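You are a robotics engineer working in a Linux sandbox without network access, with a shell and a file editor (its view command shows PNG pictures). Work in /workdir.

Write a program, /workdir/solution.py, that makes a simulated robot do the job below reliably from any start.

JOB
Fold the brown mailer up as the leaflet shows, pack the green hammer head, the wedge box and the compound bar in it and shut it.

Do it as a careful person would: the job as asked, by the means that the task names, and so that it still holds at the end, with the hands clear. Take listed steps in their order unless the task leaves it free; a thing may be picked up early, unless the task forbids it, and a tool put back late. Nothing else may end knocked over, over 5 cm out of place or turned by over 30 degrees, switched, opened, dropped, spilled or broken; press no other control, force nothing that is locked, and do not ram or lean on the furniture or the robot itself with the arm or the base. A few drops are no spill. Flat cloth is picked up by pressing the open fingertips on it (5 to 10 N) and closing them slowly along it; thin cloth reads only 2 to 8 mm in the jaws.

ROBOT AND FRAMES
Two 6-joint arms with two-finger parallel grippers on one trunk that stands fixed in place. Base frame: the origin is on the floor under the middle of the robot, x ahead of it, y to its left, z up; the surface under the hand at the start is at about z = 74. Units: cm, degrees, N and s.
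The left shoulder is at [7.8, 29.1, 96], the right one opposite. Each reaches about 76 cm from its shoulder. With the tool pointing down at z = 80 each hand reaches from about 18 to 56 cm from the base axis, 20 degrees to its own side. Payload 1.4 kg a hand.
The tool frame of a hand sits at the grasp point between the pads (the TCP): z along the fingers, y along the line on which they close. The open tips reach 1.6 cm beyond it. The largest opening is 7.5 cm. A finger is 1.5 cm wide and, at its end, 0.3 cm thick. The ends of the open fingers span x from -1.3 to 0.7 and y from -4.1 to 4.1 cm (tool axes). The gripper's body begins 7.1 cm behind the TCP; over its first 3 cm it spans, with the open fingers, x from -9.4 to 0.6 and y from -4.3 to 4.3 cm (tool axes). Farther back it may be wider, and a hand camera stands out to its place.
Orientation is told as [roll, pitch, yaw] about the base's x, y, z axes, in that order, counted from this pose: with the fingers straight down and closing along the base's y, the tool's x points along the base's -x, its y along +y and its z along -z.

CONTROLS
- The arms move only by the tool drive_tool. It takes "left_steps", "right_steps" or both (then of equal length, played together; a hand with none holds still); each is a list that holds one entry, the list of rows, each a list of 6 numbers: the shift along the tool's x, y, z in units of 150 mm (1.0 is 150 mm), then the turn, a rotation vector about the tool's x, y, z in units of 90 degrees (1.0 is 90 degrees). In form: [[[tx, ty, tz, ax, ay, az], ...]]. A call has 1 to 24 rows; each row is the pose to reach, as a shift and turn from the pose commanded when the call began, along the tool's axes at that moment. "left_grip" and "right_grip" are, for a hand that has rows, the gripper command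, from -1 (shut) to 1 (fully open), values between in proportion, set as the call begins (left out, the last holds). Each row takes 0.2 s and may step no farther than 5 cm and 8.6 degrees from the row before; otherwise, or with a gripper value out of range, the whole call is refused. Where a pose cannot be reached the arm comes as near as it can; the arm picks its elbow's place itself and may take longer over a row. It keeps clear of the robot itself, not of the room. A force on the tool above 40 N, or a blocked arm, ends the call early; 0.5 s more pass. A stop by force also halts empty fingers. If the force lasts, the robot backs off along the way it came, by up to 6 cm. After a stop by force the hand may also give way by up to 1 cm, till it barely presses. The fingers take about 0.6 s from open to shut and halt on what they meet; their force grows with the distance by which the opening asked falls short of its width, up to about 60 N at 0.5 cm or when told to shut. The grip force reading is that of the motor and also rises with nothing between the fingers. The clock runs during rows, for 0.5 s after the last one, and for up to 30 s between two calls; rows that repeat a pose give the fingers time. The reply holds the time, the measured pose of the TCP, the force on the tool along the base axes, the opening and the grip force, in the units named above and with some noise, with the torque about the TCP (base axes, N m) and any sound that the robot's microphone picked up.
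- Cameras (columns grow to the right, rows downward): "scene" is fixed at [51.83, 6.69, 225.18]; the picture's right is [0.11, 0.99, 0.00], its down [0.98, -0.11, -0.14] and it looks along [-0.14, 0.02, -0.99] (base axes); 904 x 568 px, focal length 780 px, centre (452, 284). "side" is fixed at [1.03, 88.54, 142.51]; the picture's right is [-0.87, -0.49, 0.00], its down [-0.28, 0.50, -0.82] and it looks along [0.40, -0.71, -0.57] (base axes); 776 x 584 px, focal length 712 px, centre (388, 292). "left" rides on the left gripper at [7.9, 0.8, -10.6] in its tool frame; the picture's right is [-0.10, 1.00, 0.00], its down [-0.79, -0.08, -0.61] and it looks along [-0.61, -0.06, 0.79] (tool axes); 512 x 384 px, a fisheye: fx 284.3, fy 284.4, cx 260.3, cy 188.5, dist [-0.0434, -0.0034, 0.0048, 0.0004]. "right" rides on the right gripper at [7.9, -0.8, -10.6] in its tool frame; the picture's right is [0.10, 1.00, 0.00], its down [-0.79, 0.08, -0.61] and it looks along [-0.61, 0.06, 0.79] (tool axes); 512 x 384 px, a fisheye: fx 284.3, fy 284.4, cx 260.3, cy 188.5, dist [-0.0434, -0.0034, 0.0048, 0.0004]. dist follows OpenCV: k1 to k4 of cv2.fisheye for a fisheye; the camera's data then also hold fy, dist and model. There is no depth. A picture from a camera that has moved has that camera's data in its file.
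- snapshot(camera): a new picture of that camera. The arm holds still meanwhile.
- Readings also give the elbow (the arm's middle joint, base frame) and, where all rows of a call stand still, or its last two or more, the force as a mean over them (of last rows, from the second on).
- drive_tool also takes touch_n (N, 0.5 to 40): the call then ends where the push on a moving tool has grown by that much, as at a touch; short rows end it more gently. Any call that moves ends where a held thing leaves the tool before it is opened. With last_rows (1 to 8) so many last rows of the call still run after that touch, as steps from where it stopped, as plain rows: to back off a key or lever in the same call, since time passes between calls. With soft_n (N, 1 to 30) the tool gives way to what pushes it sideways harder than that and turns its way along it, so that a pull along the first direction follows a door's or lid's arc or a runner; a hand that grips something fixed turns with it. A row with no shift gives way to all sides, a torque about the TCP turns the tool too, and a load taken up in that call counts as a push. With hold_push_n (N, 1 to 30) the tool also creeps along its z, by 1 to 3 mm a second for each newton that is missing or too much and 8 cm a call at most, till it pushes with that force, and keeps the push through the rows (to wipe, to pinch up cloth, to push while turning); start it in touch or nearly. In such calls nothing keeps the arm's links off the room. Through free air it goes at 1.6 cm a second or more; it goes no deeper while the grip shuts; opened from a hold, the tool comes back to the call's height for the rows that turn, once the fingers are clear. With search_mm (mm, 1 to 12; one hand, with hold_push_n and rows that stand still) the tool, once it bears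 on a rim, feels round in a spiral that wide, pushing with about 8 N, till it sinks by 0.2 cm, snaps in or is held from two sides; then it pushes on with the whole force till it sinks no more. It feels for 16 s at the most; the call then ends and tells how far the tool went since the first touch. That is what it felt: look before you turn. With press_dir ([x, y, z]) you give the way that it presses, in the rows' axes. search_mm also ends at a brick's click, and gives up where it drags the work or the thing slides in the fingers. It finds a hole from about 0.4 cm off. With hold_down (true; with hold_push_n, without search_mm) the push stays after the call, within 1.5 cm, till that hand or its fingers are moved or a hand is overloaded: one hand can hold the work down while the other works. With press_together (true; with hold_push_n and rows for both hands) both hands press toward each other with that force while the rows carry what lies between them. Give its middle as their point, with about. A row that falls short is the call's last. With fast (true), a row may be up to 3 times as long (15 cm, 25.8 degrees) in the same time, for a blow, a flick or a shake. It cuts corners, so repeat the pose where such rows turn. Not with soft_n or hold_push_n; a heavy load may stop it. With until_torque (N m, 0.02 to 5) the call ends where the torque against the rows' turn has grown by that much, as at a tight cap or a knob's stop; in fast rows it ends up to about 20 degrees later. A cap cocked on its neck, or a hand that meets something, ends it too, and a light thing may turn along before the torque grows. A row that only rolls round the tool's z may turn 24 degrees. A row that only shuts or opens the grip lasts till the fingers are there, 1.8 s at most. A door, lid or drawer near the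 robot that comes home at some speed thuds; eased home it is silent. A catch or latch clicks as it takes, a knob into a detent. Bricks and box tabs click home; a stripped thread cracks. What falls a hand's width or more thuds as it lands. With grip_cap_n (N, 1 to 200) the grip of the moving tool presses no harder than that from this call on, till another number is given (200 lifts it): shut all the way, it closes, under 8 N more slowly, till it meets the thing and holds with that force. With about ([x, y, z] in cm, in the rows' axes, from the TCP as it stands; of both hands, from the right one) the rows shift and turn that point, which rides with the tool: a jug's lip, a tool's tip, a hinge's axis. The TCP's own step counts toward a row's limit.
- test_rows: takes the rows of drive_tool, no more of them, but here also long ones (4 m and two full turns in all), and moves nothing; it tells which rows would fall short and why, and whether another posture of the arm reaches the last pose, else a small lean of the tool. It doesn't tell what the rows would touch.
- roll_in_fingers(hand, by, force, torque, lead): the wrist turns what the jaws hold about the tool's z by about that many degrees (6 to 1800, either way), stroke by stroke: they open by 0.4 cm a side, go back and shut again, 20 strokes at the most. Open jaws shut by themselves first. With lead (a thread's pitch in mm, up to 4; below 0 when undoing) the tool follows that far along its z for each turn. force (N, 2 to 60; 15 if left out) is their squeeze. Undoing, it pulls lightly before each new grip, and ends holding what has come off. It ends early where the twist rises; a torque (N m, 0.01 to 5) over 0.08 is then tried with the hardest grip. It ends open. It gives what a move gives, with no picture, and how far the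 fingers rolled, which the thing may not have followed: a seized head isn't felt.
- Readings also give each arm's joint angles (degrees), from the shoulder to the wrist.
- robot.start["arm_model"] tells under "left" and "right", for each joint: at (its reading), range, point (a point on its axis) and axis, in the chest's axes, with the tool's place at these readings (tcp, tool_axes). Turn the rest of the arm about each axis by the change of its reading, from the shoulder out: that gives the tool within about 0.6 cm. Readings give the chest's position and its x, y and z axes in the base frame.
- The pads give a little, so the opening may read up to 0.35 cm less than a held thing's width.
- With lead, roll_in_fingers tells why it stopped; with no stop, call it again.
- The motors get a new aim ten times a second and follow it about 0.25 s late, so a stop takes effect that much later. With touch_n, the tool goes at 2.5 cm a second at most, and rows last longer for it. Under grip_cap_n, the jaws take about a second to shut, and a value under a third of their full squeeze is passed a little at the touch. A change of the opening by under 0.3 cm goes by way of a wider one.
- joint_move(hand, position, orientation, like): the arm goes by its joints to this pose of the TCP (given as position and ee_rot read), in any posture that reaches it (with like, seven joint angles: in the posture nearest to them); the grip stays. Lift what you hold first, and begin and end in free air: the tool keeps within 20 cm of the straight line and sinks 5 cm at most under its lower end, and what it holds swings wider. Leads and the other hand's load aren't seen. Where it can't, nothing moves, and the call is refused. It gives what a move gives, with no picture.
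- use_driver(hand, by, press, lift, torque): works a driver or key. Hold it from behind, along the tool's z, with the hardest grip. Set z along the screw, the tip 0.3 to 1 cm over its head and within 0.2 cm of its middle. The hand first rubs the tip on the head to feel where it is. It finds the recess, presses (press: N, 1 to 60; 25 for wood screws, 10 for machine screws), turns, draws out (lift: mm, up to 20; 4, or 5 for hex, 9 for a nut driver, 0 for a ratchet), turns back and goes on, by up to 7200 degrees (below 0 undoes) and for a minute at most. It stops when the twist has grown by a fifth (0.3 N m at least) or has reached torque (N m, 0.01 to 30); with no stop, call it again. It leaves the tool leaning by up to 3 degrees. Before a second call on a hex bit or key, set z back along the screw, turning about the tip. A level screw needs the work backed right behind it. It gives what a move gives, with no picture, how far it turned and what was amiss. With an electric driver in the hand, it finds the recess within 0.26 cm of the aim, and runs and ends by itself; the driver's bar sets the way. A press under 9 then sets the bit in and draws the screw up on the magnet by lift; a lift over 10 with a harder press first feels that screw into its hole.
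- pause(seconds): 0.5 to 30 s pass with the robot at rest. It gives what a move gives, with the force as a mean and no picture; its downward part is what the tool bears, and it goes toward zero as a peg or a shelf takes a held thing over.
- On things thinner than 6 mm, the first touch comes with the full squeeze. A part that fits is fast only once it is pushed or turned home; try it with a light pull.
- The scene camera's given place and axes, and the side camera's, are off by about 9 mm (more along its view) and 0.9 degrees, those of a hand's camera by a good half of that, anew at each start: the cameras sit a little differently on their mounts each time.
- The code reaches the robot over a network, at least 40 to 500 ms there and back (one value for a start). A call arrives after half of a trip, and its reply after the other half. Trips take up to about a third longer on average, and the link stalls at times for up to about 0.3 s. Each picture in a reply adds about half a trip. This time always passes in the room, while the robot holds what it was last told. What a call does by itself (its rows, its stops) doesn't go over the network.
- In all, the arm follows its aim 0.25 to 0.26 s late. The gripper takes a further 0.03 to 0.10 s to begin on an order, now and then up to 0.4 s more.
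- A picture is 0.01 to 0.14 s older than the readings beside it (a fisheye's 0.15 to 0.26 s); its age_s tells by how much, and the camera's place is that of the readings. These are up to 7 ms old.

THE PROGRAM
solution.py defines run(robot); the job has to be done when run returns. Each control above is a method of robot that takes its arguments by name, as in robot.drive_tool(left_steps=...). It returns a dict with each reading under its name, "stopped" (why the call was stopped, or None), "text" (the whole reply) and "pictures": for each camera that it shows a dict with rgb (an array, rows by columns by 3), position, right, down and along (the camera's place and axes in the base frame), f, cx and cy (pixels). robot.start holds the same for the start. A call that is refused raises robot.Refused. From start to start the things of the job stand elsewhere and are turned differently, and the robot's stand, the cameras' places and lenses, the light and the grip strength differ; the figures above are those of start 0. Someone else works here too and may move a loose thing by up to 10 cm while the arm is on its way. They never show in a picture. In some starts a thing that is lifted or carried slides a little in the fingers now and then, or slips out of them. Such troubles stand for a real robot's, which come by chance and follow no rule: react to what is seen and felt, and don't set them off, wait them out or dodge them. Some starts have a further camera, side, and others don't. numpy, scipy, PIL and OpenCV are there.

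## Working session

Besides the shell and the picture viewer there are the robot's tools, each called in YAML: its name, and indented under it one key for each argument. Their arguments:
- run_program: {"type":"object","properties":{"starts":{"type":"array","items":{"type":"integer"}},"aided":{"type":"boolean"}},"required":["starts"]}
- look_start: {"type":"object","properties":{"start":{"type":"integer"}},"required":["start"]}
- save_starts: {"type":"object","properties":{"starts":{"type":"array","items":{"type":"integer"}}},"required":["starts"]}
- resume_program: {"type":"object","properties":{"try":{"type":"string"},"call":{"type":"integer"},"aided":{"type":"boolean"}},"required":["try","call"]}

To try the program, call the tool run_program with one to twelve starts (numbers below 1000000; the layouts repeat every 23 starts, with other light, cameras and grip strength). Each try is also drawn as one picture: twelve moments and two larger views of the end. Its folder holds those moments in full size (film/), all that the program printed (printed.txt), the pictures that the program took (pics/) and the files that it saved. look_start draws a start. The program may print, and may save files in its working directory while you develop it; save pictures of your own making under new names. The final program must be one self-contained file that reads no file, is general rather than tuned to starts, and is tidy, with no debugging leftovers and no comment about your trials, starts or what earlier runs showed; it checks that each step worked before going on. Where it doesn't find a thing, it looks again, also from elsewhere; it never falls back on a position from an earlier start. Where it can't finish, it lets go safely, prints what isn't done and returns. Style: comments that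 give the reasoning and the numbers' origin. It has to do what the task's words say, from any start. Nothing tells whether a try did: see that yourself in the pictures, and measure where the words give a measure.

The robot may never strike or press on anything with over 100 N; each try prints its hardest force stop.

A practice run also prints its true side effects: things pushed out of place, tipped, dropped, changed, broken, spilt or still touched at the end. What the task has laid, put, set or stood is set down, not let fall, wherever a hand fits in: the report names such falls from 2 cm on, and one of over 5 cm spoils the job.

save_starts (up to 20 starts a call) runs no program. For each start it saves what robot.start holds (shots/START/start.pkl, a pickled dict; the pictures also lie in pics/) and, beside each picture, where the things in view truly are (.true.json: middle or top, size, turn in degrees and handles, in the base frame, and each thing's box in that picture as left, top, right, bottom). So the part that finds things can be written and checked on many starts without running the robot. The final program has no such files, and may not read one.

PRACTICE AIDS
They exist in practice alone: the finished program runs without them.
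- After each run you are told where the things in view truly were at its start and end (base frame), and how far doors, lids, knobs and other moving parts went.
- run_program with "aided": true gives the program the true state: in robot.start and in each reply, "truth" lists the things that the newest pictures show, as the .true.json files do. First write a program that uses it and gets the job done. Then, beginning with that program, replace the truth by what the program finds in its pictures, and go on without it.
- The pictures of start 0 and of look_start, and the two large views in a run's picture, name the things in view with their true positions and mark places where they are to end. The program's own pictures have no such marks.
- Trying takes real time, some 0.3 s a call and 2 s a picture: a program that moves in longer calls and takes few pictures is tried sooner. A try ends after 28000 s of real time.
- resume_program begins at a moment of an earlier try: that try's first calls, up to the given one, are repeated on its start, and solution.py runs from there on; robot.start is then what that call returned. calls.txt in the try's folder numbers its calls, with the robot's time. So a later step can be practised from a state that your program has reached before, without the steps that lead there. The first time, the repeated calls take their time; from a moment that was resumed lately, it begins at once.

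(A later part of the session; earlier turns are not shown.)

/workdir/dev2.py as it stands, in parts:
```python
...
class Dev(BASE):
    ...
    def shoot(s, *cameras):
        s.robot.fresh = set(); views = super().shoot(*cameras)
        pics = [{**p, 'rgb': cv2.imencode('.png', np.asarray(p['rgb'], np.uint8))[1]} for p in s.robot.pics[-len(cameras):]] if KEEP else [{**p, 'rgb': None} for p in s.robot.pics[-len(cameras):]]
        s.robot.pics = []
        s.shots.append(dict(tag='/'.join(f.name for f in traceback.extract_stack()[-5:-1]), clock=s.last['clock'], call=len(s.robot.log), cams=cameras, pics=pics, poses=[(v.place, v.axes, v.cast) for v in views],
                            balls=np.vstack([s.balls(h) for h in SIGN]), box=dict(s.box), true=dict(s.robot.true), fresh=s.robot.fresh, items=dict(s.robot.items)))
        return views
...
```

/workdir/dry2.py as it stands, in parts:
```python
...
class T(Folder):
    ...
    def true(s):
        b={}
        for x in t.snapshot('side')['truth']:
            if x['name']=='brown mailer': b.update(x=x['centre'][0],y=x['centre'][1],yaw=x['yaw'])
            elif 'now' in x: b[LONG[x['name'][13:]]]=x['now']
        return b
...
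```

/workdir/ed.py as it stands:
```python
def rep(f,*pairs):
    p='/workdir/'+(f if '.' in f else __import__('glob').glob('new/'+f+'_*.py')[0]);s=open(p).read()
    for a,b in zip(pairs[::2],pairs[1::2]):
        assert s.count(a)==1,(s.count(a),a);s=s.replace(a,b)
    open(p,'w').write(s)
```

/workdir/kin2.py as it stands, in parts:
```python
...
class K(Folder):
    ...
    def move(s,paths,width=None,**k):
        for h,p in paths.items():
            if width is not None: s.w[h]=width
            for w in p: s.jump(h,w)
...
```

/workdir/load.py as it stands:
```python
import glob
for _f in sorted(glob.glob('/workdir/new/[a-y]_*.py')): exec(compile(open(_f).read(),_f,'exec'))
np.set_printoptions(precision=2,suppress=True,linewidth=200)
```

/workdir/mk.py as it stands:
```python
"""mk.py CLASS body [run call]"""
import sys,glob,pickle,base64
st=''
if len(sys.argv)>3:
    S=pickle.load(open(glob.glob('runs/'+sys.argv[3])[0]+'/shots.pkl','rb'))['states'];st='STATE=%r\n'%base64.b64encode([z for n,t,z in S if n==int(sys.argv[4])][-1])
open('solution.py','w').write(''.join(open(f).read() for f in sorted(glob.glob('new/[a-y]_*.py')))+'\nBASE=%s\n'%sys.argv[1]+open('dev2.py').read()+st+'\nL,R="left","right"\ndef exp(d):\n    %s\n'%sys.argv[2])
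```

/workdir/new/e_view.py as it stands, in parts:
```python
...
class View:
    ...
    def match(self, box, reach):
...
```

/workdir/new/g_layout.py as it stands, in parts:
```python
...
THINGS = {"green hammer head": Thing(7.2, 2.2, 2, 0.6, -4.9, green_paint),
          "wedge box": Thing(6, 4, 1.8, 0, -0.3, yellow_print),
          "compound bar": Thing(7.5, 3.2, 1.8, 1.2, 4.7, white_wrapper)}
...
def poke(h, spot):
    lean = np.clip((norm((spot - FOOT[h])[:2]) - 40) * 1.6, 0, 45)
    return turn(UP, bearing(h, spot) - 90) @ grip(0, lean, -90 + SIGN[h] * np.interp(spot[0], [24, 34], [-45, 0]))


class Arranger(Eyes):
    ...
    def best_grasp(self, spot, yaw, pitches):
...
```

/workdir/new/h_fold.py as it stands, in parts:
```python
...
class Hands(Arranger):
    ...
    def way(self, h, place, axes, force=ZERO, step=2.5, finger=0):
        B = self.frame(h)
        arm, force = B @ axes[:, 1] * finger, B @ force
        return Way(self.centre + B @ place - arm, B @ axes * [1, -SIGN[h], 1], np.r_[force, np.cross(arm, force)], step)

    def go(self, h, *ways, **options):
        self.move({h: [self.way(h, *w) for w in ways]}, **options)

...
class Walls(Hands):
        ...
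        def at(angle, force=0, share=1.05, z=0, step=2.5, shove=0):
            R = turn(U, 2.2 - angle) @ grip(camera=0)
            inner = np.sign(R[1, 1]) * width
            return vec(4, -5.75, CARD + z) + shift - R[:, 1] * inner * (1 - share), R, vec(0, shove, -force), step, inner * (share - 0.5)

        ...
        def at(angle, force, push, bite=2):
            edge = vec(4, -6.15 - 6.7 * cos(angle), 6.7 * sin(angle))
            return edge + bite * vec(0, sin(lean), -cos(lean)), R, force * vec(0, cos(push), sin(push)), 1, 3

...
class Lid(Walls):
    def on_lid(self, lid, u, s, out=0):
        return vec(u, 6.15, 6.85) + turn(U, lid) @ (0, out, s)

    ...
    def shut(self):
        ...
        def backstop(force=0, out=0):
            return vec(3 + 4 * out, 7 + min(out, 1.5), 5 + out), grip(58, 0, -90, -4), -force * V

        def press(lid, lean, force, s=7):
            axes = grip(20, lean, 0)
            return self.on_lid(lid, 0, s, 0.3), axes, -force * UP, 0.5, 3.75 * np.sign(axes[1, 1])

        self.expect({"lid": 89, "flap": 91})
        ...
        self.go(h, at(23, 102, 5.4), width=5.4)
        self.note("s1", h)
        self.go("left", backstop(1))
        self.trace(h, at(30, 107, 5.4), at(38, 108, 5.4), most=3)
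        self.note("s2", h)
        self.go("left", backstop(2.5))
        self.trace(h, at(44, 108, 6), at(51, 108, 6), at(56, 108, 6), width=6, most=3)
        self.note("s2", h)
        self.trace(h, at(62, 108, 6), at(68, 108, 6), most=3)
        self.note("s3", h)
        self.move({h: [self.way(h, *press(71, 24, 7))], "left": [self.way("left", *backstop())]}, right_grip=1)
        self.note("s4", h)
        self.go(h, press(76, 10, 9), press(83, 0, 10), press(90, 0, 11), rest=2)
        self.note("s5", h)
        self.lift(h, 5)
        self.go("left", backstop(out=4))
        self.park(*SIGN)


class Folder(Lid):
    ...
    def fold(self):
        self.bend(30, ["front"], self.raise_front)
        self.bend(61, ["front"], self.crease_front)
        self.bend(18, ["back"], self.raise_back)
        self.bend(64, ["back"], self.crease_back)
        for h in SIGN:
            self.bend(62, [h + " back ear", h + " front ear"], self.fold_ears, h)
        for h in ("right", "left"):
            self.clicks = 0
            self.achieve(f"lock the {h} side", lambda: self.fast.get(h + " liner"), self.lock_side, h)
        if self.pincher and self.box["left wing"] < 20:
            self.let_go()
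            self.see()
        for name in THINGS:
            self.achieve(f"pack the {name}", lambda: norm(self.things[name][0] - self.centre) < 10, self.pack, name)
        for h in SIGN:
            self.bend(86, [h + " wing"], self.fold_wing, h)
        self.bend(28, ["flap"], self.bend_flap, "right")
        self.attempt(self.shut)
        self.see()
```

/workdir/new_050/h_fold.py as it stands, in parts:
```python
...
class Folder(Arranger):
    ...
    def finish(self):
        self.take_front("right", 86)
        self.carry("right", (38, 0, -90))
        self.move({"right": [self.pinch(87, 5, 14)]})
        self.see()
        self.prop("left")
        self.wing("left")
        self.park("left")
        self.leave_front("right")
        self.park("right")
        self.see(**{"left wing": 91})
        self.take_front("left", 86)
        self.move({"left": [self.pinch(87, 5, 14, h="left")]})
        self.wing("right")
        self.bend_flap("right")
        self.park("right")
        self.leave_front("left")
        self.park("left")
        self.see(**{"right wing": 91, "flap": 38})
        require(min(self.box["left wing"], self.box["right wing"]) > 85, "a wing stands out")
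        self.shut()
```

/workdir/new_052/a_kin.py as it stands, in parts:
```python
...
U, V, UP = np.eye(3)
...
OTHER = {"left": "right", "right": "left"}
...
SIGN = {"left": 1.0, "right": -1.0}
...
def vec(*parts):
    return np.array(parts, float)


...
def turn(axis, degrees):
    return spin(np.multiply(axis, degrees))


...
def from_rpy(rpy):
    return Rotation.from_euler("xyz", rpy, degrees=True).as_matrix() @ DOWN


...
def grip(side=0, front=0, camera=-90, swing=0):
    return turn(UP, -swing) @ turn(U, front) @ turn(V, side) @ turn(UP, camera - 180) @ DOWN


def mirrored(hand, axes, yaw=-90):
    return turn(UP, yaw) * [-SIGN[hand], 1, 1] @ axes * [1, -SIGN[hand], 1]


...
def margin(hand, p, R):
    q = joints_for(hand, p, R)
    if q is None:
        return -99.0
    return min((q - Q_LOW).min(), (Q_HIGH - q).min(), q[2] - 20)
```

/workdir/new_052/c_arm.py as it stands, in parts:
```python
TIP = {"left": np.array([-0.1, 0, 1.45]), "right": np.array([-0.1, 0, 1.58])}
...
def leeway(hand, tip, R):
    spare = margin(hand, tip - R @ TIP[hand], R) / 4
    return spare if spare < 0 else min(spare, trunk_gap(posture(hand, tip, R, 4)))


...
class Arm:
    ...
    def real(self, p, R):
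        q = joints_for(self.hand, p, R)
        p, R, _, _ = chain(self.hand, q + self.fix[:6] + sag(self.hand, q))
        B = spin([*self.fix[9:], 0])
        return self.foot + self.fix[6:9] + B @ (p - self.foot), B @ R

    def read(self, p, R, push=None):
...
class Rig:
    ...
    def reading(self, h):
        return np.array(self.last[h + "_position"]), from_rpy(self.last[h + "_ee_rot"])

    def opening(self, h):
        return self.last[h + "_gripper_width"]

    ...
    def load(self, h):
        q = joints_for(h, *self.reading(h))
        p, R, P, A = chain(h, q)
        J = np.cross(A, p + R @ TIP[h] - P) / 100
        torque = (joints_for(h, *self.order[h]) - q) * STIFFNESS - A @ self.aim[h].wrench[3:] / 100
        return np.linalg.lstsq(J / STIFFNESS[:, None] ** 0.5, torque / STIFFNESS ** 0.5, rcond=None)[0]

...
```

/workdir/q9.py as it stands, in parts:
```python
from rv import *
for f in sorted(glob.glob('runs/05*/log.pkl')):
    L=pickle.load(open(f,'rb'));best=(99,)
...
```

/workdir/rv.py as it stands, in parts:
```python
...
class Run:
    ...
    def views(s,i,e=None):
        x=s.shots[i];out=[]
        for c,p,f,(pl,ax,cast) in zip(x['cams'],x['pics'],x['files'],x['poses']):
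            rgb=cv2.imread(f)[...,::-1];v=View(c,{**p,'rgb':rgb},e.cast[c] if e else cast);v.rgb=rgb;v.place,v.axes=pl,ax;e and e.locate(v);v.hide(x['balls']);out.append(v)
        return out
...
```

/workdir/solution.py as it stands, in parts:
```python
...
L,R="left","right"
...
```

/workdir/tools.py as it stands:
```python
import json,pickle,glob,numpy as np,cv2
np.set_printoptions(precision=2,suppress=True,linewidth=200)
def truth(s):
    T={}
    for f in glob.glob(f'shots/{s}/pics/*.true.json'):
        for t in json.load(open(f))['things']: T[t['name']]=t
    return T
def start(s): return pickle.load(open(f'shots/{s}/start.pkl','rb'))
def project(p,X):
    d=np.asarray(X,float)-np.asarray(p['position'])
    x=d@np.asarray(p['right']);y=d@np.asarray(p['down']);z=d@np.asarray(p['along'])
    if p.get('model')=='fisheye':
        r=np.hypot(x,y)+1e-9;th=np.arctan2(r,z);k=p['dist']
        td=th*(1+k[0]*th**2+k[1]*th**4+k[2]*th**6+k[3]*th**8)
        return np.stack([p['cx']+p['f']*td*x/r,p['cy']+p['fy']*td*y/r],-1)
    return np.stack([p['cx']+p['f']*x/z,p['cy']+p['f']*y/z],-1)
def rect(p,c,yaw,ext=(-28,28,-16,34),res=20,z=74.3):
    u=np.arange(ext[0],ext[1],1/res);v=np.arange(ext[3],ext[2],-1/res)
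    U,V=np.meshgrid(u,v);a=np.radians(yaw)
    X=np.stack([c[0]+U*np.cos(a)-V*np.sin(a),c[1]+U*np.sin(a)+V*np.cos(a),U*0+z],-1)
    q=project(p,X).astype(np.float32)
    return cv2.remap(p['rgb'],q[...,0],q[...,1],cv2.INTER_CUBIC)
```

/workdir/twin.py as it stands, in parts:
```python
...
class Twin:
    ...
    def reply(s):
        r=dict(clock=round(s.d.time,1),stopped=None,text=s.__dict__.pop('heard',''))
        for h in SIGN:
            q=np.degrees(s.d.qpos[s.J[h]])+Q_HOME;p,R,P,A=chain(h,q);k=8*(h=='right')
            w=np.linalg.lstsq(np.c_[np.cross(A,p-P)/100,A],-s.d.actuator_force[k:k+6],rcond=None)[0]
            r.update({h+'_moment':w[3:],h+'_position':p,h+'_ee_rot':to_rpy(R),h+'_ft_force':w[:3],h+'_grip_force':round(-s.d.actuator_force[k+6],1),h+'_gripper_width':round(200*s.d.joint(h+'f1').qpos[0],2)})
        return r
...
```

View /workdir/v/a.png

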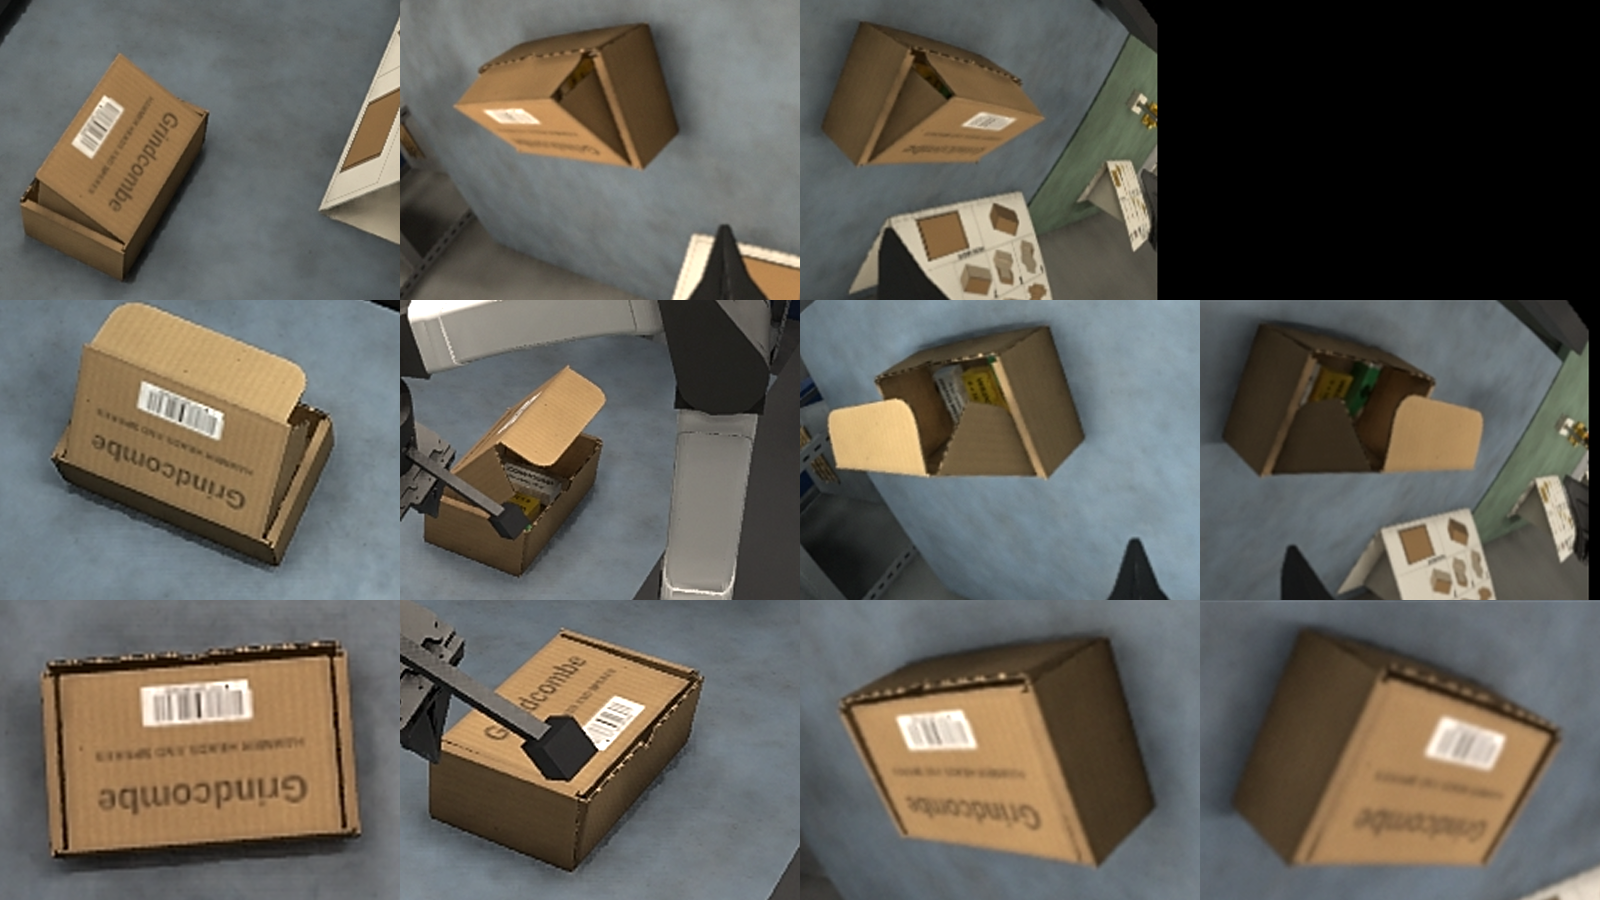

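```bash
cd /workdir; cat > ft.py <<'EOF'
"""ft.py run call0 call1 hand : fingertips in the box's frame"""
from rv import *
import sys,zlib
np.set_printoptions(precision=1)
for n in sys.argv[4:]:
  r=Run(n.replace('_','_start'));L=pickle.load(open(r.dir+'/log.pkl','rb'));h=sys.argv[3]
  for c0,tag,z in r.states:
    if not tag.startswith(sys.argv[1]): continue
    b=pickle.loads(zlib.decompress(z))['box'];B=turn(UP,b['yaw']);c=vec(b['x'],b['y'],74);A={k:Arm(k) for k in SIGN}
    for k in SIGN: A[k].fix=r.fix[k]
    print(n,tag,{k:round(float(b[k]),1) for k in('x','y','yaw','front','back','lid','flap','left wing','right wing')})
    for i in eval('range(c0,len(L))[%s]'%sys.argv[2]):
        nm,k,x=L[i]
        if h+'_position' not in x: continue
        o=[]
        for hh in (h,OTHER[h]):
            p,R=A[hh].real(np.array(x[hh+'_position']),from_rpy(x[hh+'_ee_rot']));p=p+R@TIP[hh];w=x[hh+'_gripper_width']
            f=sorted([B.T@(p+s*w/2*R[:,1]-c) for s in(1,-1)],key=lambda a:a[1]);z=B.T@R[:,2]
            o+=[*f,'lean %.0f'%np.degrees(np.arctan2(f[1][2]-f[0][2],f[1][1]-f[0][1])),'F',(B.T@x[hh+'_ft_force']).round(),'g%.0f'%x[hh+'_grip_force']] if hh==h else ['|',f[0]]
        print(i,'t%.0f'%x['clock'],*o)
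EOF
python3 ft.py shut 5:24 right 053_0 053_4 053_19
```

```text
053_0 shut {'x': 39.4, 'y': 0.0, 'yaw': -91.0, 'front': 86.3, 'back': 85.1, 'lid': -0.6, 'flap': 38.7, 'left wing': 85.9, 'right wing': 91.3}
605 t647 [-0.1 -3.  19. ] [-0.2  4.2 18.9] lean -1 F [-2.  4.  4.] g0 | [-7.1  7.8  5.7]
606 t648 [-0.1 -3.1 17.6] [-0.1  4.1 17.6] lean -0 F [-1.  2.  4.] g1 | [-7.1  7.8  5.7]
607 t649 [ 0.1 -2.6 16.3] [ 0.1  4.6 16.2] lean -1 F [ 2. -5.  2.] g0 | [-7.1  7.8  5.7]
608 t650 [-0.1 -2.4 15.9] [-0.2  3.  15.8] lean -0 F [ 2. -2.  3.] g2 | [-7.1  7.8  5.7]
609 t651 [-0.1 -2.4 15.9] [-0.1  3.  15.8] lean -0 F [-0. -1.  3.] g1 | [-3.1  6.8  4.9]
610 t652 [-0.  -3.2 14.4] [-0.1  2.3 14.4] lean -0 F [-1. -0.  5.] g2 | [-3.1  6.8  5. ]
611 t653 [ 0.2 -4.3 12.6] [ 0.1  1.1 12.9] lean 3 F [-2.  1.  6.] g2 | [-3.1  6.8  5. ]
612 t653 [ 0.2 -4.2 12.6] [ 0.2  1.2 12.9] lean 3 F [-0. -1.  5.] g2 | [-3.   6.8  4.9]
613 t655 [ 0.3 -4.6 11.7] [ 0.3  1.5 12. ] lean 3 F [-1.  1.  6.] g0 | [-3.   6.7  4.8]
614 t656 [ 0.3 -4.7 10.2] [ 0.3  1.  11.2] lean 10 F [-0.  0.  3.] g2 | [-3.   6.7  4.8]
615 t657 [ 0.3 -5.1  9.3] [ 0.3  0.7 10.8] lean 15 F [-1.  1.  2.] g1 | [-3.   6.6  4.8]
616 t658 [ 0.5 -5.2  8.1] [ 0.4  0.4 10.3] lean 21 F [-2. -0.  4.] g1 | [-3.   6.6  4.8]
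617 t659 [ 0.4 -5.3  7. ] [0.4 0.1 9.7] lean 27 F [-2.  0.  3.] g2 | [-3.   6.6  4.8]
618 t660 [ 0.2 -6.7  6.3] [0.2 0.1 9.5] lean 25 F [ 0. -0.  7.] g0 | [-3.1  6.8  4.7]
619 t662 [ 0.9 -8.9  6.5] [ 0.9 -1.4  6.4] lean -1 F [ 0. -1.  9.] g0 | [-3.1  6.8  4.7]
620 t664 [ 0.4 -8.3 11.8] [ 0.4 -0.8 11.8] lean 0 F [-3.  3. -1.] g0 | [-3.1  6.8  4.7]
621 t665 [ 0.3 -8.3 11.8] [ 0.3 -0.8 11.8] lean 0 F [-0.  1. -1.] g0 | [-19.    8.5   9.3]
622 t667 [ 0.3 -8.3 11.8] [ 0.3 -0.8 11.8] lean 0 F [-0. -0. -0.] g0 | [-29.8  -5.7  21.5]
623 t668 [26.9 -5.4 23.7] [33.4 -4.3 20.1] lean -73 F [1. 2. 0.] g0 | [-29.7  -5.9  21.6]
053_4 shut {'x': 39.4, 'y': -0.0, 'yaw': -90.5, 'front': 86.2, 'back': 85.4, 'lid': -0.2, 'flap': 36.7, 'left wing': 98.6, 'right wing': 93.2}
610 t719 [-0.1 -2.9 19. ] [-0.2  4.3 18.9] lean -0 F [ 1. -3.  0.] g0 | [-7.1  7.9  5.9]
611 t720 [-0.1 -2.9 17.8] [-0.   4.3 17.8] lean 0 F [ 2. -3.  3.] g0 | [-7.1  7.9  5.9]
612 t720 [-0.  -2.8 16.5] [-0.   4.4 16.4] lean -1 F [ 2. -4.  2.] g0 | [-7.1  7.9  5.9]
613 t722 [-0.1 -3.  15.4] [-0.1  2.4 15.2] lean -2 F [-1. -0.  5.] g0 | [-7.1  7.9  5.9]
614 t723 [-0.  -3.  15.4] [-0.1  2.4 15.2] lean -2 F [-1. -1.  4.] g0 | [-3.2  6.7  4.9]
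615 t724 [ 0.1 -3.5 14.2] [ 0.1  1.9 14.1] lean -2 F [-2.  0.  4.] g0 | [-3.2  6.7  4.9]
616 t725 [ 0.1 -4.1 13. ] [ 0.1  1.3 13.3] lean 4 F [-1.  1.  4.] g2 | [-3.2  6.7  4.9]
617 t726 [ 0.1 -4.1 12.9] [ 0.1  1.3 13.3] lean 4 F [-1.  0.  4.] g2 | [-3.2  6.6  4.9]
618 t727 [ 0.2 -4.6 11.7] [ 0.1  1.7 12. ] lean 3 F [ 2. -4.  2.] g3 | [-3.2  6.7  4.9]
619 t728 [ 0.1 -4.5 10.4] [ 0.1  1.3 11.4] lean 10 F [-1.  0.  4.] g2 | [-3.2  6.5  4.9]
620 t730 [ 0.1 -4.7  9.3] [ 0.2  1.1 10.9] lean 15 F [-1.  0.  5.] g2 | [-3.1  6.4  4.9]
621 t731 [ 0.2 -4.9  8.2] [ 0.2  0.7 10.4] lean 22 F [-1. -0.  3.] g2 | [-3.1  6.4  4.9]
622 t732 [ 0.1 -5.1  7.2] [0.1 0.2 9.9] lean 27 F [-2.  1.  3.] g2 | [-3.1  6.4  4.9]
623 t733 [ 0.  -6.2  6.6] [-0.   0.5  9.9] lean 26 F [-0.  1.  6.] g1 | [-3.1  6.9  4.9]
624 t735 [-0.1 -6.5  7.1] [-0.   1.   7.7] lean 5 F [ 0. -1. 11.] g1 | [-3.   6.9  4.9]
625 t736 [ 0.4 -8.2 11.7] [ 0.4 -0.7 11.7] lean 0 F [ 1. -0. -2.] g0 | [-3.   6.9  4.9]
626 t738 [ 0.3 -8.2 11.7] [ 0.3 -0.7 11.8] lean 0 F [1. 0. 0.] g0 | [-18.9   8.5   9.1]
627 t740 [ 0.3 -8.2 11.7] [ 0.3 -0.7 11.8] lean 0 F [0. 1. 0.] g0 | [-29.9  -5.6  21.9]
628 t741 [26.9 -5.4 23.6] [33.4 -4.4 20. ] lean -75 F [1. 4. 1.] g0 | [-29.9  -5.6  21.9]
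053_19 shut {'x': 39.4, 'y': -0.0, 'yaw': -91.8, 'front': 86.3, 'back': 85.2, 'lid': -0.2, 'flap': 36.4, 'left wing': 88.6, 'right wing': 86.6}
594 t776 [-0.1 -2.9 19. ] [-0.1  4.3 19. ] lean -1 F [-1.  2.  2.] g0 | [-7.1  8.   5.9]
595 t777 [ 0.  -3.  17.8] [ 0.   4.3 17.8] lean 0 F [-1. -1.  4.] g1 | [-7.1  8.   5.9]
596 t778 [-0.  -2.7 16.5] [-0.   4.5 16.4] lean -1 F [ 2. -6.  3.] g0 | [-7.2  8.   5.9]
597 t779 [-0.  -2.9 15.4] [-0.   2.5 15.3] lean -1 F [ 1. -1.  4.] g1 | [-7.1  8.   5.9]
598 t781 [ 0.  -2.9 15.4] [-0.   2.5 15.3] lean -1 F [-1. -1.  4.] g0 | [-3.   6.7  4.9]
599 t782 [-0.  -3.5 14.1] [-0.   2.  14.1] lean -1 F [-2.  4.  5.] g2 | [-3.   6.7  4.8]
600 t784 [ 0.1 -3.6 12.7] [ 0.1  1.9 13.1] lean 5 F [-1.  0.  4.] g1 | [-3.   6.7  4.8]
601 t785 [ 0.1 -3.6 12.7] [ 0.1  1.8 13.1] lean 5 F [-1.  1.  4.] g1 | [-3.   6.7  4.8]
602 t786 [ 0.  -3.8 11.7] [ 0.   2.2 12.2] lean 5 F [ 0. -0.  5.] g2 | [-3.1  6.5  4.8]
603 t787 [ 0.  -4.3 10.4] [ 0.   1.6 11.6] lean 11 F [-2.  2.  4.] g2 | [-3.1  6.5  4.8]
604 t788 [-0.  -4.6  9.6] [-0.   1.1 11.2] lean 16 F [-3.  4.  4.] g3 | [-3.   6.4  4.8]
605 t789 [ 0.2 -4.6  8.4] [ 0.2  1.  10.7] lean 22 F [-1.  1.  4.] g2 | [-3.1  6.5  4.8]
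606 t790 [ 0.  -4.9  7.3] [ 0.   0.5 10.1] lean 28 F [ 2. -0.  4.] g2 | [-3.   6.5  4.8]
607 t791 [ 0.  -6.   6.6] [-0.   0.7 10. ] lean 27 F [1. 2. 8.] g0 | [-3.   6.7  4.8]
608 t794 [-0.1 -6.   7.3] [-0.1  1.5  8. ] lean 6 F [ 0.  1. 12.] g0 | [-3.1  6.8  4.8]
609 t795 [ 0.2 -8.1 11.9] [ 0.2 -0.6 11.9] lean 1 F [ 0.  1. -2.] g0 | [-3.1  6.8  4.8]
610 t797 [ 0.2 -8.1 11.9] [ 0.1 -0.6 11.9] lean 1 F [0. 0. 0.] g0 | [-19.    8.4   9.2]
611 t799 [ 0.2 -8.1 11.9] [ 0.1 -0.6 11.9] lean 1 F [0. 2. 0.] g0 | [-29.8  -6.2  21.9]
612 t801 [27.  -4.8 23.7] [33.5 -3.7 20.1] lean -73 F [0. 2. 1.] g0 | [-29.8  -6.3  21.9]
```

```bash
cd /workdir; cat kin2.py; python3 - <<'EOF'
from ed import rep
rep('h','''        def press(lid, lean, force, s=7):
            axes = grip(20, lean, 0)
            return self.on_lid(lid, 0, s, 0.3), axes, -force * UP, 0.5, 3.75 * np.sign(axes[1, 1])
''','''        def press(lid, lean, force, width=7.5):
            axes = grip(22, lean, 0)
            return self.on_lid(lid, 0, 6.6, 0.3), axes, -force * UP, 0.5, width / 2 * np.sign(axes[1, 1])
''','''        self.move({h: [self.way(h, *press(71, 24, 7))], "left": [self.way("left", *backstop())]}, right_grip=1)
        self.note("s4", h)
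        self.go(h, press(76, 10, 9), press(83, 0, 10), press(90, 0, 11), rest=2)
''','''        self.move({h: [self.way(h, *press(72, 6, 8, 6))], "left": [self.way("left", *backstop())]})
        self.note("s4", h)
        self.go(h, press(77, -4, 9), press(83, -12, 10), press(90, -12, 11), width=7.5, rest=2)
''','at(68, 108, 6), most=3','at(66, 108, 6), most=3')
exec(open('load.py').read())
for x in (36,38,40,42):
    print(x,[round(margin('right',vec(x-4,0,82)-R@TIP['right'],R)) for l in (6,-4,-12,-18) for R in [mirrored('right',grip(22,l,0))]])
EOF
cat >> dev2.py <<'EOF'
def peek(d):
    note = d.note
    def f(*a): d.shoot(*d.fixed); note(*a)
    d.note = f
EOF
python3 mk.py Folder "peek(d);d.shut();d.see();d.robot.pause(seconds=20);d.see()" 053_start19 589
```

```text
import traceback
exec(open('load.py').read());np.set_printoptions(precision=1,suppress=True,linewidth=200)
QL,QH=Q_LOW.copy(),Q_HIGH.copy();Q_LOW-=50;Q_HIGH+=50
class K(Folder):
    def __init__(s,**box):
        s.arm={h:Arm(h) for h in SIGN};s.box={**FLAT,**box};s.aim={h:Way(vec(34,30*SIGN[h],96),mirrored(h,grip(30,14))) for h in SIGN};s.w=dict(left=0,right=0);s.rec=[];s.clicks=0;s.obstacles=np.zeros((0,3))
    def tip(s,h): return s.aim[h][:2]
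    def load(s,h): return s.aim[h].wrench[:3]+1e-6
    def opening(s,h): return 6.7 if 5<s.w[h]<5.6 else s.w[h] or .2
    def note(s,*a): pass
    def see(s,*a,**k): s.box.update(k)
    def mark(s,h,a,b):
        tag=[f.name+':%d'%f.lineno for f in traceback.extract_stack() if f.name not in('mark','move','jump','go','fly','trace','hold','lift')][-1]
        try: q=joints_for(h,*s.between(h,a,b,1));B=arm_balls(h,q,s.w[h]);s.rec.append((tag,min((q-QL).min(),(QH-q).min()),trunk_gap(B),h,B,q))
        except Trouble: s.rec.append((tag,-99,9,h,None))
    def jump(s,h,w): s.mark(h,w,w);s.aim[h]=w
    def move(s,paths,width=None,**k):
        for h,p in paths.items():
            if width is not None: s.w[h]=width
            for w in p: s.jump(h,w)
def scan(f,xs,ys,yaws,**box):
    for yaw in yaws:
        print('yaw',yaw,'y:',ys)
        for x in xs:
            row=[]
            for y in ys:
                k=K(x=x,y=y,yaw=yaw,**box);f(k);a=min(k.rec,key=lambda r:r[1]);b=min(k.rec,key=lambda r:r[2]);row.append('%3.0f/%4.1f'%(a[1],b[2]))
            print(x,*row,a[0],b[0])

def lines(f,**box):
    k=K(**box);f(k);d={}
    for r in k.rec: d.setdefault(r[0],[]).append(r)
    for t,v in d.items():
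        a=min(v,key=lambda r:r[1]);g=min(r[2] for r in v)
        if a[1]<12 or g<3: print(t,'%.0f %.1f'%(a[1],g),a[3],a[-1])
36 [63, 53, 43, 36]
38 [62, 50, 40, 33]
40 [60, 48, 37, 29]
42 [58, 45, 34, 25]
```

```bash
cd /workdir; for s in 1 10; do echo == $s; sed -n '/pack green/,$p' runs/053_start$s/notes.txt | cut -c1-190 | head -48; done; cat runs/053_start11/notes.txt | cut -c1-150 | head -24
```

```text
== 1
#481 pack green hammer head
  close green hammer head 0.8 39.75 46.25 24.0 | t569 
  got 2.21 | t575 
  over [-0.1  0.7  0.4] 2.21 | t582 
  inside green hammer head 0.82 41.14 4.22 0.0 | t587 
  SEE 65 0.25 | t591 41.1 -0.6 -90
#500 pack wedge box
  close wedge box 0.84 52.0 -46.5 159.0 | t595 
  got 3.94 | t601 
  over [-0.1  0.3  0.1] 3.94 | t608 
  inside wedge box 0.86 41.38 -0.27 0.0 | t613 
  SEE 68 0.28 | t617 41.1 -0.6 -90
#519 pack compound bar
  close compound bar 0.84 40.0 -48.55 168.0 | t621 
  got 3.16 | t627 
  over [ 0.   0.1 -0.1] 3.16 | t633 
  inside compound bar 0.85 41.88 -5.52 0.0 | t639 
  SEE 71 0.32 | t643 41.1 -0.6 -90
#538 fold_wing left
fold the left wing: the left arm's joints do not go to [-11.  51.  36. 102.  51. -14.]; trying again
  SEE 73 0.32 | t660 38.6 -0.3 -91 fr=85
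#556 fold_wing left
  SEE 74 0.35 | t669 38.8 -0.3 -91
  propped [-0.  -0.5  0.4] 0.01 | t676 
  swung [-0.  -0.2 -0.1] 0.19 | t687 
  let [ 0.1 -0.2 -0. ] 5.01 | t691 
fold the left wing: the left arm's joints do not go to [-11.  51.  36. 102.  51. -14.]; trying again
  SEE 76 0.32 | t699 38.7 -0.2 -91 ba=87 Lg=52
#585 fold_wing left
fold the left wing: the left arm's joints do not go to [-11.  51.  36. 102.  51. -14.]; trying again
  SEE 78 0.32 | t715 38.9 -0.2 -90
#601 fold_wing left
fold the left wing: the left arm's joints do not go to [-11.  51.  36. 102.  51. -14.]; trying again
  SEE 80 0.32 | t730 39.1 -0.2 -90
FAIL Trouble('fold the left wing') [('job', 1544), ('fold', 1562), ('bend', 1534), ('achieve', 1531), ('require', 215)]
== 10
#429 pack green hammer head
  close green hammer head 0.75 46.65 36.4 39.0 | t493 
  got 2.17 | t498 
  over [-0.2  0.6  0.4] 2.17 | t505 
  inside green hammer head 0.76 40.42 4.2 3.0 | t511 
  SEE 60 0.2 | t514 40.5 -0.8 -88
#448 pack wedge box
  close wedge box 0.85 40.25 -46.5 156.0 | t518 
  got 3.96 | t524 
  over [0.1 0.2 0. ] 3.96 | t530 
  inside wedge box 0.85 40.66 -0.8 3.0 | t536 
  SEE 63 0.23 | t540 40.5 -0.7 -88
#467 pack compound bar
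  close compound bar 0.84 52.25 -46.75 159.0 | t544 
  got 3.13 | t549 
  over [ 0.1  0.1 -0.1] 3.12 | t556 
  inside compound bar 0.86 40.91 -5.57 0.0 | t561 
  SEE 66 0.25 | t565 40.5 -0.7 -88
#486 fold_wing left
  SEE 67 0.33 | t574 38.7 0 -91 fr=84
  propped [-0.1 -0.5  0.4] 0.0 | t580 
  swung [-0.1 -0.2 -0.2] 0.18 | t592 
  let [ 0.1 -0.2 -0.1] 5.01 | t596 
fold the left wing: the left arm's joints do not go to [-11.  51.  36. 103.  51. -12.]; trying again
  SEE 69 0.31 | t604 38.7 0 -91 ba=86 Lg=52
#516 fold_wing left
  SEE 70 0.35 | t613 38.7 0 -91
  propped [-0.  -0.4  0.4] 0.03 | t619 
  w100 [ 0.3  0.1 -0.1] 6.76 | t627 
  w125 [ 0.5  0.3 -0.1] 4.0 | t630 
  w165 [ 0.1  0.2 -0. ] 1.28 | t632 
  winged [-0.  0.  0.] 6.48 | t634 
FAIL Trouble("the left arm's joints do not go to [-11.  51.  36. 103.  51. -12.]") [('job', 1544), ('fold', 1562), ('bend', 1534), ('achieve', 1530), ('see', 1617), ('see', 786), ('jump', 29

  calibrated 23 1 11 11 0 | t50 
  seek green hammer head None 0.45 53.2 46.4 87.0 | t50 
  seek wedge box None 0.57 33.2 -21.6 144.0 | t50 
  seek compound bar None 0.75 62.4 -18.4 108.0 | t50 
#50 set_aside wedge box
  close wedge box 0.84 33.2 -21.6 147.0 | t57 
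  got 3.95 | t64 
#60 set_aside compound bar
  close compound bar 0.85 61.9 -18.15 111.0 | t76 
  got 0.0 | t83 
clear the compound bar away: the fingers closed to 0.0 cm on the compound bar; trying again
  seek compound bar None 0.76 64.8 -17.6 102.0 | t88 
#73 set_aside compound bar
  close compound bar 0.85 65.05 -17.85 99.0 | t94 
  got 0.01 | t101 
clear the compound bar away: the fingers closed to 0.01 cm on the compound bar; trying again
  seek compound bar None 0.72 67.2 -17.2 90.0 | t107 
#86 set_aside compound bar
  close compound bar 0.84 67.45 -17.45 90.0 | t112 
  got 0.01 | t119 
clear the compound bar away: the fingers closed to 0.01 cm on the compound bar; trying again
  seek compound bar None 0.76 69.6 -17.2 96.0 | t125 
#99 set_aside compound bar
```

resume_program:
  try: "053_start19"
  call: 589
  aided: true

```text
start 19: the program ran to its end; ended at 832 s after 51 calls; force stops 0; side effects: none; picture: runs/054_start19/film.png
truly, at the start (base frame, cm): brown mailer middle [42.3, 14.7, 74.1], turned -99.0 degrees; green hammer head middle [51.3, 56.0, 75.1], turned -101.0 degrees; brown mailer inside top [42.6, 14.6, 74.3], turned -99.0 degrees; wedge box middle [46.0, -28.4, 74.9], turned -73.0 degrees; compound bar middle [35.8, -15.5, 74.9], turned -172.0 degrees; brown mailer front wall middle [32.9, 16.1, 74.1], turned to 0.0 degrees (shut 90.0, open 0.0); brown mailer right front ear middle [31.1, 3.5, 74.1], turned to -0.0 degrees (shut 90.0, open 0.0); brown mailer left front ear middle [34.9, 28.7, 74.1], turned to -0.0 degrees (shut 90.0, open 0.0); brown mailer right inner wall middle [39.1, -6.1, 74.1], turned to 0.0 degrees (shut 90.0, open 0.0); brown mailer right wall top middle [39.7, -2.5, 74.1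], turned to 0.0 degrees (shut 90.0, open 0.0); brown mailer left outer wall middle [44.3, 28.2, 74.1], turned to 0.0 degrees (shut 90.0, open 0.0); brown mailer right outer wall middle [40.2, 1.1, 74.1], turned to 0.0 degrees (shut 90.0, open 0.0); brown mailer left wall top middle [44.9, 31.9, 74.1], turned to 0.0 degrees (shut 90.0, open 0.0); brown mailer left inner wall middle [45.4, 35.5, 74.1], turned to 0.0 degrees (shut 90.0, open 0.0); brown mailer back wall middle [51.7, 13.3, 74.1], turned to -0.0 degrees (shut 90.0, open 0.0); brown mailer left back ear middle [53.4, 25.9, 74.1], turned to 0.0 degrees (shut 90.0, open 0.0)
truly, at the end (base frame, cm): brown mailer left wall top middle [39.2, 9.4, 80.9], turned to 80.8 degrees (shut 90.0, open 0.0); brown mailer right wall top middle [38.6, -10.7, 80.9], turned to 82.0 degrees (shut 90.0, open 0.0); brown mailer left front ear middle [35.6, 9.5, 77.5], turned to 89.5 degrees (shut 90.0, open 0.0); brown mailer right front ear middle [35.0, -10.5, 77.5], turned to 89.5 degrees (shut 90.0, open 0.0); brown mailer left outer wall middle [39.2, 9.7, 77.5], turned to 89.7 degrees (shut 90.0, open 0.0); brown mailer right outer wall middle [38.5, -11.0, 77.5], turned to 89.6 degrees (shut 90.0, open 0.0); brown mailer left inner wall middle [39.2, 9.0, 77.7], turned to 98.5 degrees (shut 90.0, open 0.0); brown mailer left lid wing middle [39.2, 8.6, 78.1], turned to 89.1 degrees (shut 90.0, open 0.0); brown mailer right inner wall middle [38.6, -10.3, 77.6], turned to 97.3 degrees (shut 90.0, open 0.0); brown mailer lid middle [38.9, -0.6, 80.6], turned to 91.1 degrees (shut 90.0, open 0.0); brown mailer front wall middle [32.5, -0.5, 77.5], turned to 86.4 degrees (shut 90.0, open 0.0); brown mailer tuck flap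 middle [33.0, -0.5, 77.4], turned to 88.5 degrees (shut 90.0, open 0.0); brown mailer back wall middle [44.9, -0.8, 77.5], turned to 91.1 degrees (shut 90.0, open 0.0)
truly, parts that move: brown mailer front wall turns from 90 (shut) to 0 (open) degrees: 0 at the start, 0 to 129.7 on the way, 86.4 at the end; brown mailer right front ear turns from 90 (shut) to 0 (open) degrees: -0 at the start, -0 to 150.7 on the way, 89.5 at the end; brown mailer left front ear turns from 90 (shut) to 0 (open) degrees: -0 at the start, -0 to 152.6 on the way, 89.5 at the end; brown mailer right inner wall turns from 90 (shut) to 0 (open) degrees: 0 at the start, 0 to 101.6 on the way, 97.3 at the end; brown mailer right wall top turns from 90 (shut) to 0 (open) degrees: 0 at the start, -0.1 to 98.4 on the way, 82 at the end; brown mailer left outer wall turns from 90 (shut) to 0 (open) degrees: 0 at the start, -0.1 to 90.4 on the way, 89.7 at the end; brown mailer right outer wall turns from 90 (shut) to 0 (open) degrees: 0 at the start, 0 to 90.5 on the way, 89.6 at the end; brown mailer left wall top turns from 90 (shut) to 0 (open) degrees: 0 at the start, -0.1 to 93.2 on the way, 80.8 at the end
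  SEE 9 0.19 | t806 38.9 -0.6 -92
```

```bash
cd /workdir; cat runs/054*/notes.txt; grep -A3 'set_aside comp' runs/05[02]_start11/{notes,printed}.txt 2>/dev/null| cut -c1-120| head; cat > t.py <<'EOF'
exec(open('kin2.py').read())
import json,glob
k=K();print(k.best_grasp(vec(62.4,-18.4,74),108,(-25,-10,5,15,25,33,40)))
for s in range(23):
    T={t['name']:t for f in glob.glob('shots/%d/**/*.true.json'%s,recursive=True) for t in (lambda j:j if isinstance(j,list) else j.get('truth',j.get('things')))(json.load(open(f)))}
    o=[]
    for n in THINGS:
        if n not in T: continue
        t=T[n];g=k.best_grasp(vec(*t['centre'][:2],74),t['yaw']+90*('ham' in n),(-25,-10,5,15,25,33,40))
        if not g or g.roll: o.append((n[:5],t['centre'][:2],g and (g.hand,round(g.twist),g.pitch,g.roll)))
    if o: print(s,o)
for tw in (0,30,60,90):
    print(tw,[(d,g and g.roll) for d in range(46,78,3) for g in [k.best_grasp(vec(6+d,-30,74),tw,(-25,-10,5,15,25,33,40))]])
print([(d,round(leeway('right',p,poke('right',p)))) for d in range(52,84,3) for p in [vec(6+d,-30,76)]])
EOF
python3 t.py
```

```text
  s1 [0.  0.2 0.2] 7.22 | t778  fr=86 ba=91 li=21 fl=89 Rfe=90 Rbe=90 Rw=90 Rr=82 Rl=98 Rg=87 Lfe=90 Lbe=90 Lw=90 Lr=81 Ll=98 Lg=89
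  s1 [0.1 0.6 0.5] 5.42 | t780  li=24 fl=98
  s2 [-0.  -0.2  0.3] 5.36 | t784  li=34 fl=112
  s2 [ 0.  -0.5  0.2] 6.02 | t790  li=50 fl=116
  s3 [-0.1 -0.6  0. ] 6.02 | t792  li=60
  s4 [-0.2  0.4  1.2] 6.0 | t794  li=80 fl=97
  s5 [-0.4 -0.1  0.5] 7.47 | t798  li=91 fl=88
  SEE 7 0.2 | t806 38.9 -0.6 -92
  SEE 9 0.19 | t806 38.9 -0.6 -92
runs/052_start11/notes.txt:#60 set_aside compound bar
runs/052_start11/notes.txt-  close compound bar 0.86 61.9 -18.15 108.0 | t75 
runs/052_start11/notes.txt-  got 3.15 | t81 
runs/052_start11/notes.txt-  route [array([ 41.5,  -4. , -86. ])] 3.26 | t91 
Grasp(hand='right', spot=array([ 62.4, -18.4,  74. ]), twist=np.float64(-83.62216796356955), pitch=25, roll=16)
11 [('compo', [62.1, -19.1], ('right', -82, 25, 16))]
0 [(46, 0), (49, 0), (52, 0), (55, 0), (58, 0), (61, 0), (64, 0), (67, None), (70, None), (73, None), (76, None)]
30 [(46, 0), (49, 0), (52, 0), (55, 0), (58, 0), (61, 0), (64, 0), (67, -16), (70, 24), (73, None), (76, None)]
60 [(46, 0), (49, 0), (52, 0), (55, 0), (58, 0), (61, -8), (64, -16), (67, -24), (70, None), (73, None), (76, None)]
90 [(46, 0), (49, 0), (52, -8), (55, -8), (58, -16), (61, -24), (64, None), (67, None), (70, None), (73, None), (76, None)]
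[(52, 12), (55, 11), (58, 10), (61, 8), (64, 7), (67, 4), (70, -25), (73, -25), (76, -25), (79, -25), (82, -25)]
```

```bash
cd /workdir; cat > t.py <<'EOF'
from rv import *
def share(vs,b):
    ms=[v.match(b,3) for v in vs]
    return np.concatenate([((m.quality>.2)&(abs(m.offset)<2))[m.outer] for m in ms]).mean()
for d in sorted(glob.glob('runs/053*')):
    r=Run(d[5:]);o=[];w=[]
    for i,x in enumerate(r.shots):
        if 'seen' not in x: continue
        vs=r.views(i);b=x['seen'];o.append(share(vs,b));w.append(share(vs,{**b,'x':b['x']+1.2,'y':b['y']+.5,'yaw':b['yaw']+3}))
    print(d,*np.int32(np.array(o)*100),'\n  wrong',*np.int32(np.array(w)*100))
EOF
python3 t.py; python3 - <<'EOF'
exec(open('/workdir/load.py').read())
for p,l in (((30,22,100),(22,22)),((44,30,96),(38,18)),((44,30,95),(40,14,-110)),((28,16,98),(15,25)),((30,14,100),(12,25))):
    print(p,l,leeway('left',vec(*p),mirrored('left',grip(*l))))
EOF
```

```text
runs/053_start0 98 97 95 97 95 94 95 94 96 95 94 94 87 93 94 97 87 90 95 94 94 94 91 82 90 95 91 85 83 82 95 98 
  wrong 21 19 18 11 17 19 21 24 17 14 21 16 18 19 17 25 22 18 24 22 22 22 17 17 16 21 11 7 8 9 17 18
runs/053_start1 98 98 98 96 97 94 93 86 88 93 95 89 92 93 93 89 92 77 93 92 92 91 92 29 92 88 71 93 80 95 76 95 
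  wrong 22 22 19 19 12 16 18 22 23 17 15 19 18 19 19 19 24 16 17 24 25 25 25 26 21 14 12 21 13 21 15 21
runs/053_start10 98 98 97 94 94 93 90 95 94 94 95 95 95 94 85 89 77 85 88 88 89 88 86 76 92 89 90 
  wrong 22 19 17 10 23 19 25 27 21 21 26 23 25 25 32 31 25 29 32 32 31 32 30 24 27 25 30
runs/053_start11 
  wrong
runs/053_start19 98 98 96 96 96 96 92 91 95 96 95 94 94 94 95 96 82 93 97 96 96 96 94 95 95 97 93 93 95 94 97 97 
  wrong 24 21 20 14 19 20 25 25 21 19 23 19 22 22 19 26 20 20 23 23 23 23 22 20 20 22 14 14 12 11 19 11
runs/053_start4 97 97 95 94 89 94 89 91 92 93 92 88 89 89 86 92 86 93 94 95 95 95 94 94 96 94 91 96 95 96 85 69 91 98 
  wrong 22 21 19 11 19 21 24 24 19 17 20 14 18 17 21 25 27 17 22 22 21 21 20 16 19 16 12 22 31 19 33 35 28 5
(30, 22, 100) (22, 22) 7.098019022980278
(44, 30, 96) (38, 18) 4.915534889142577
(44, 30, 95) (40, 14, -110) 3.887000294271015
(28, 16, 98) (15, 25) 8.713612552478018
(30, 14, 100) (12, 25) 8.18448077341478
```

```bash
cd /workdir; python3 - <<'EOF'
import cv2,numpy as np
im=cv2.imread('runs/053_start0/film/'+sorted(__import__('os').listdir('runs/053_start0/film'))[2]);print(im.shape)
src=np.float32([[848,403],[611,506],[553,411],[776,332]]);M=cv2.getPerspectiveTransform(src,np.float32([[0,0],[1100,0],[1100,640],[0,640]]))
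cv2.imwrite('v/a.png',cv2.warpPerspective(im,M,(1100,640),flags=cv2.INTER_CUBIC))
EOF
```

```text
(400, 640, 3)
```

View /workdir/v/a.png

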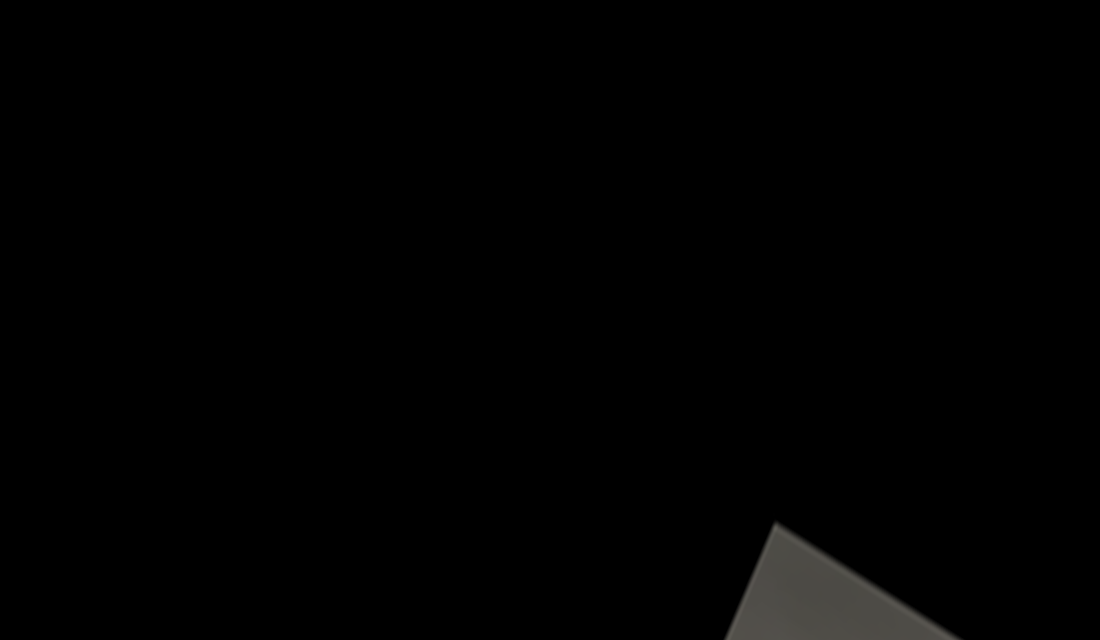

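```bash
cd /workdir; python3 - <<'EOF'
import cv2,numpy as np,glob
fs=sorted(glob.glob('runs/053_start0/pics/*scene.png'));im=np.uint8(np.median([cv2.imread(f) for f in fs[1:20]],0))
src=np.float32([[848,403],[611,506],[553,411],[776,332]]);M=cv2.getPerspectiveTransform(src,np.float32([[0,0],[900,0],[900,520],[0,520]]))
cv2.imwrite('v/a.png',cv2.warpPerspective(im,M,(900,520),flags=cv2.INTER_CUBIC))
EOF
```

```text
(no output)
```

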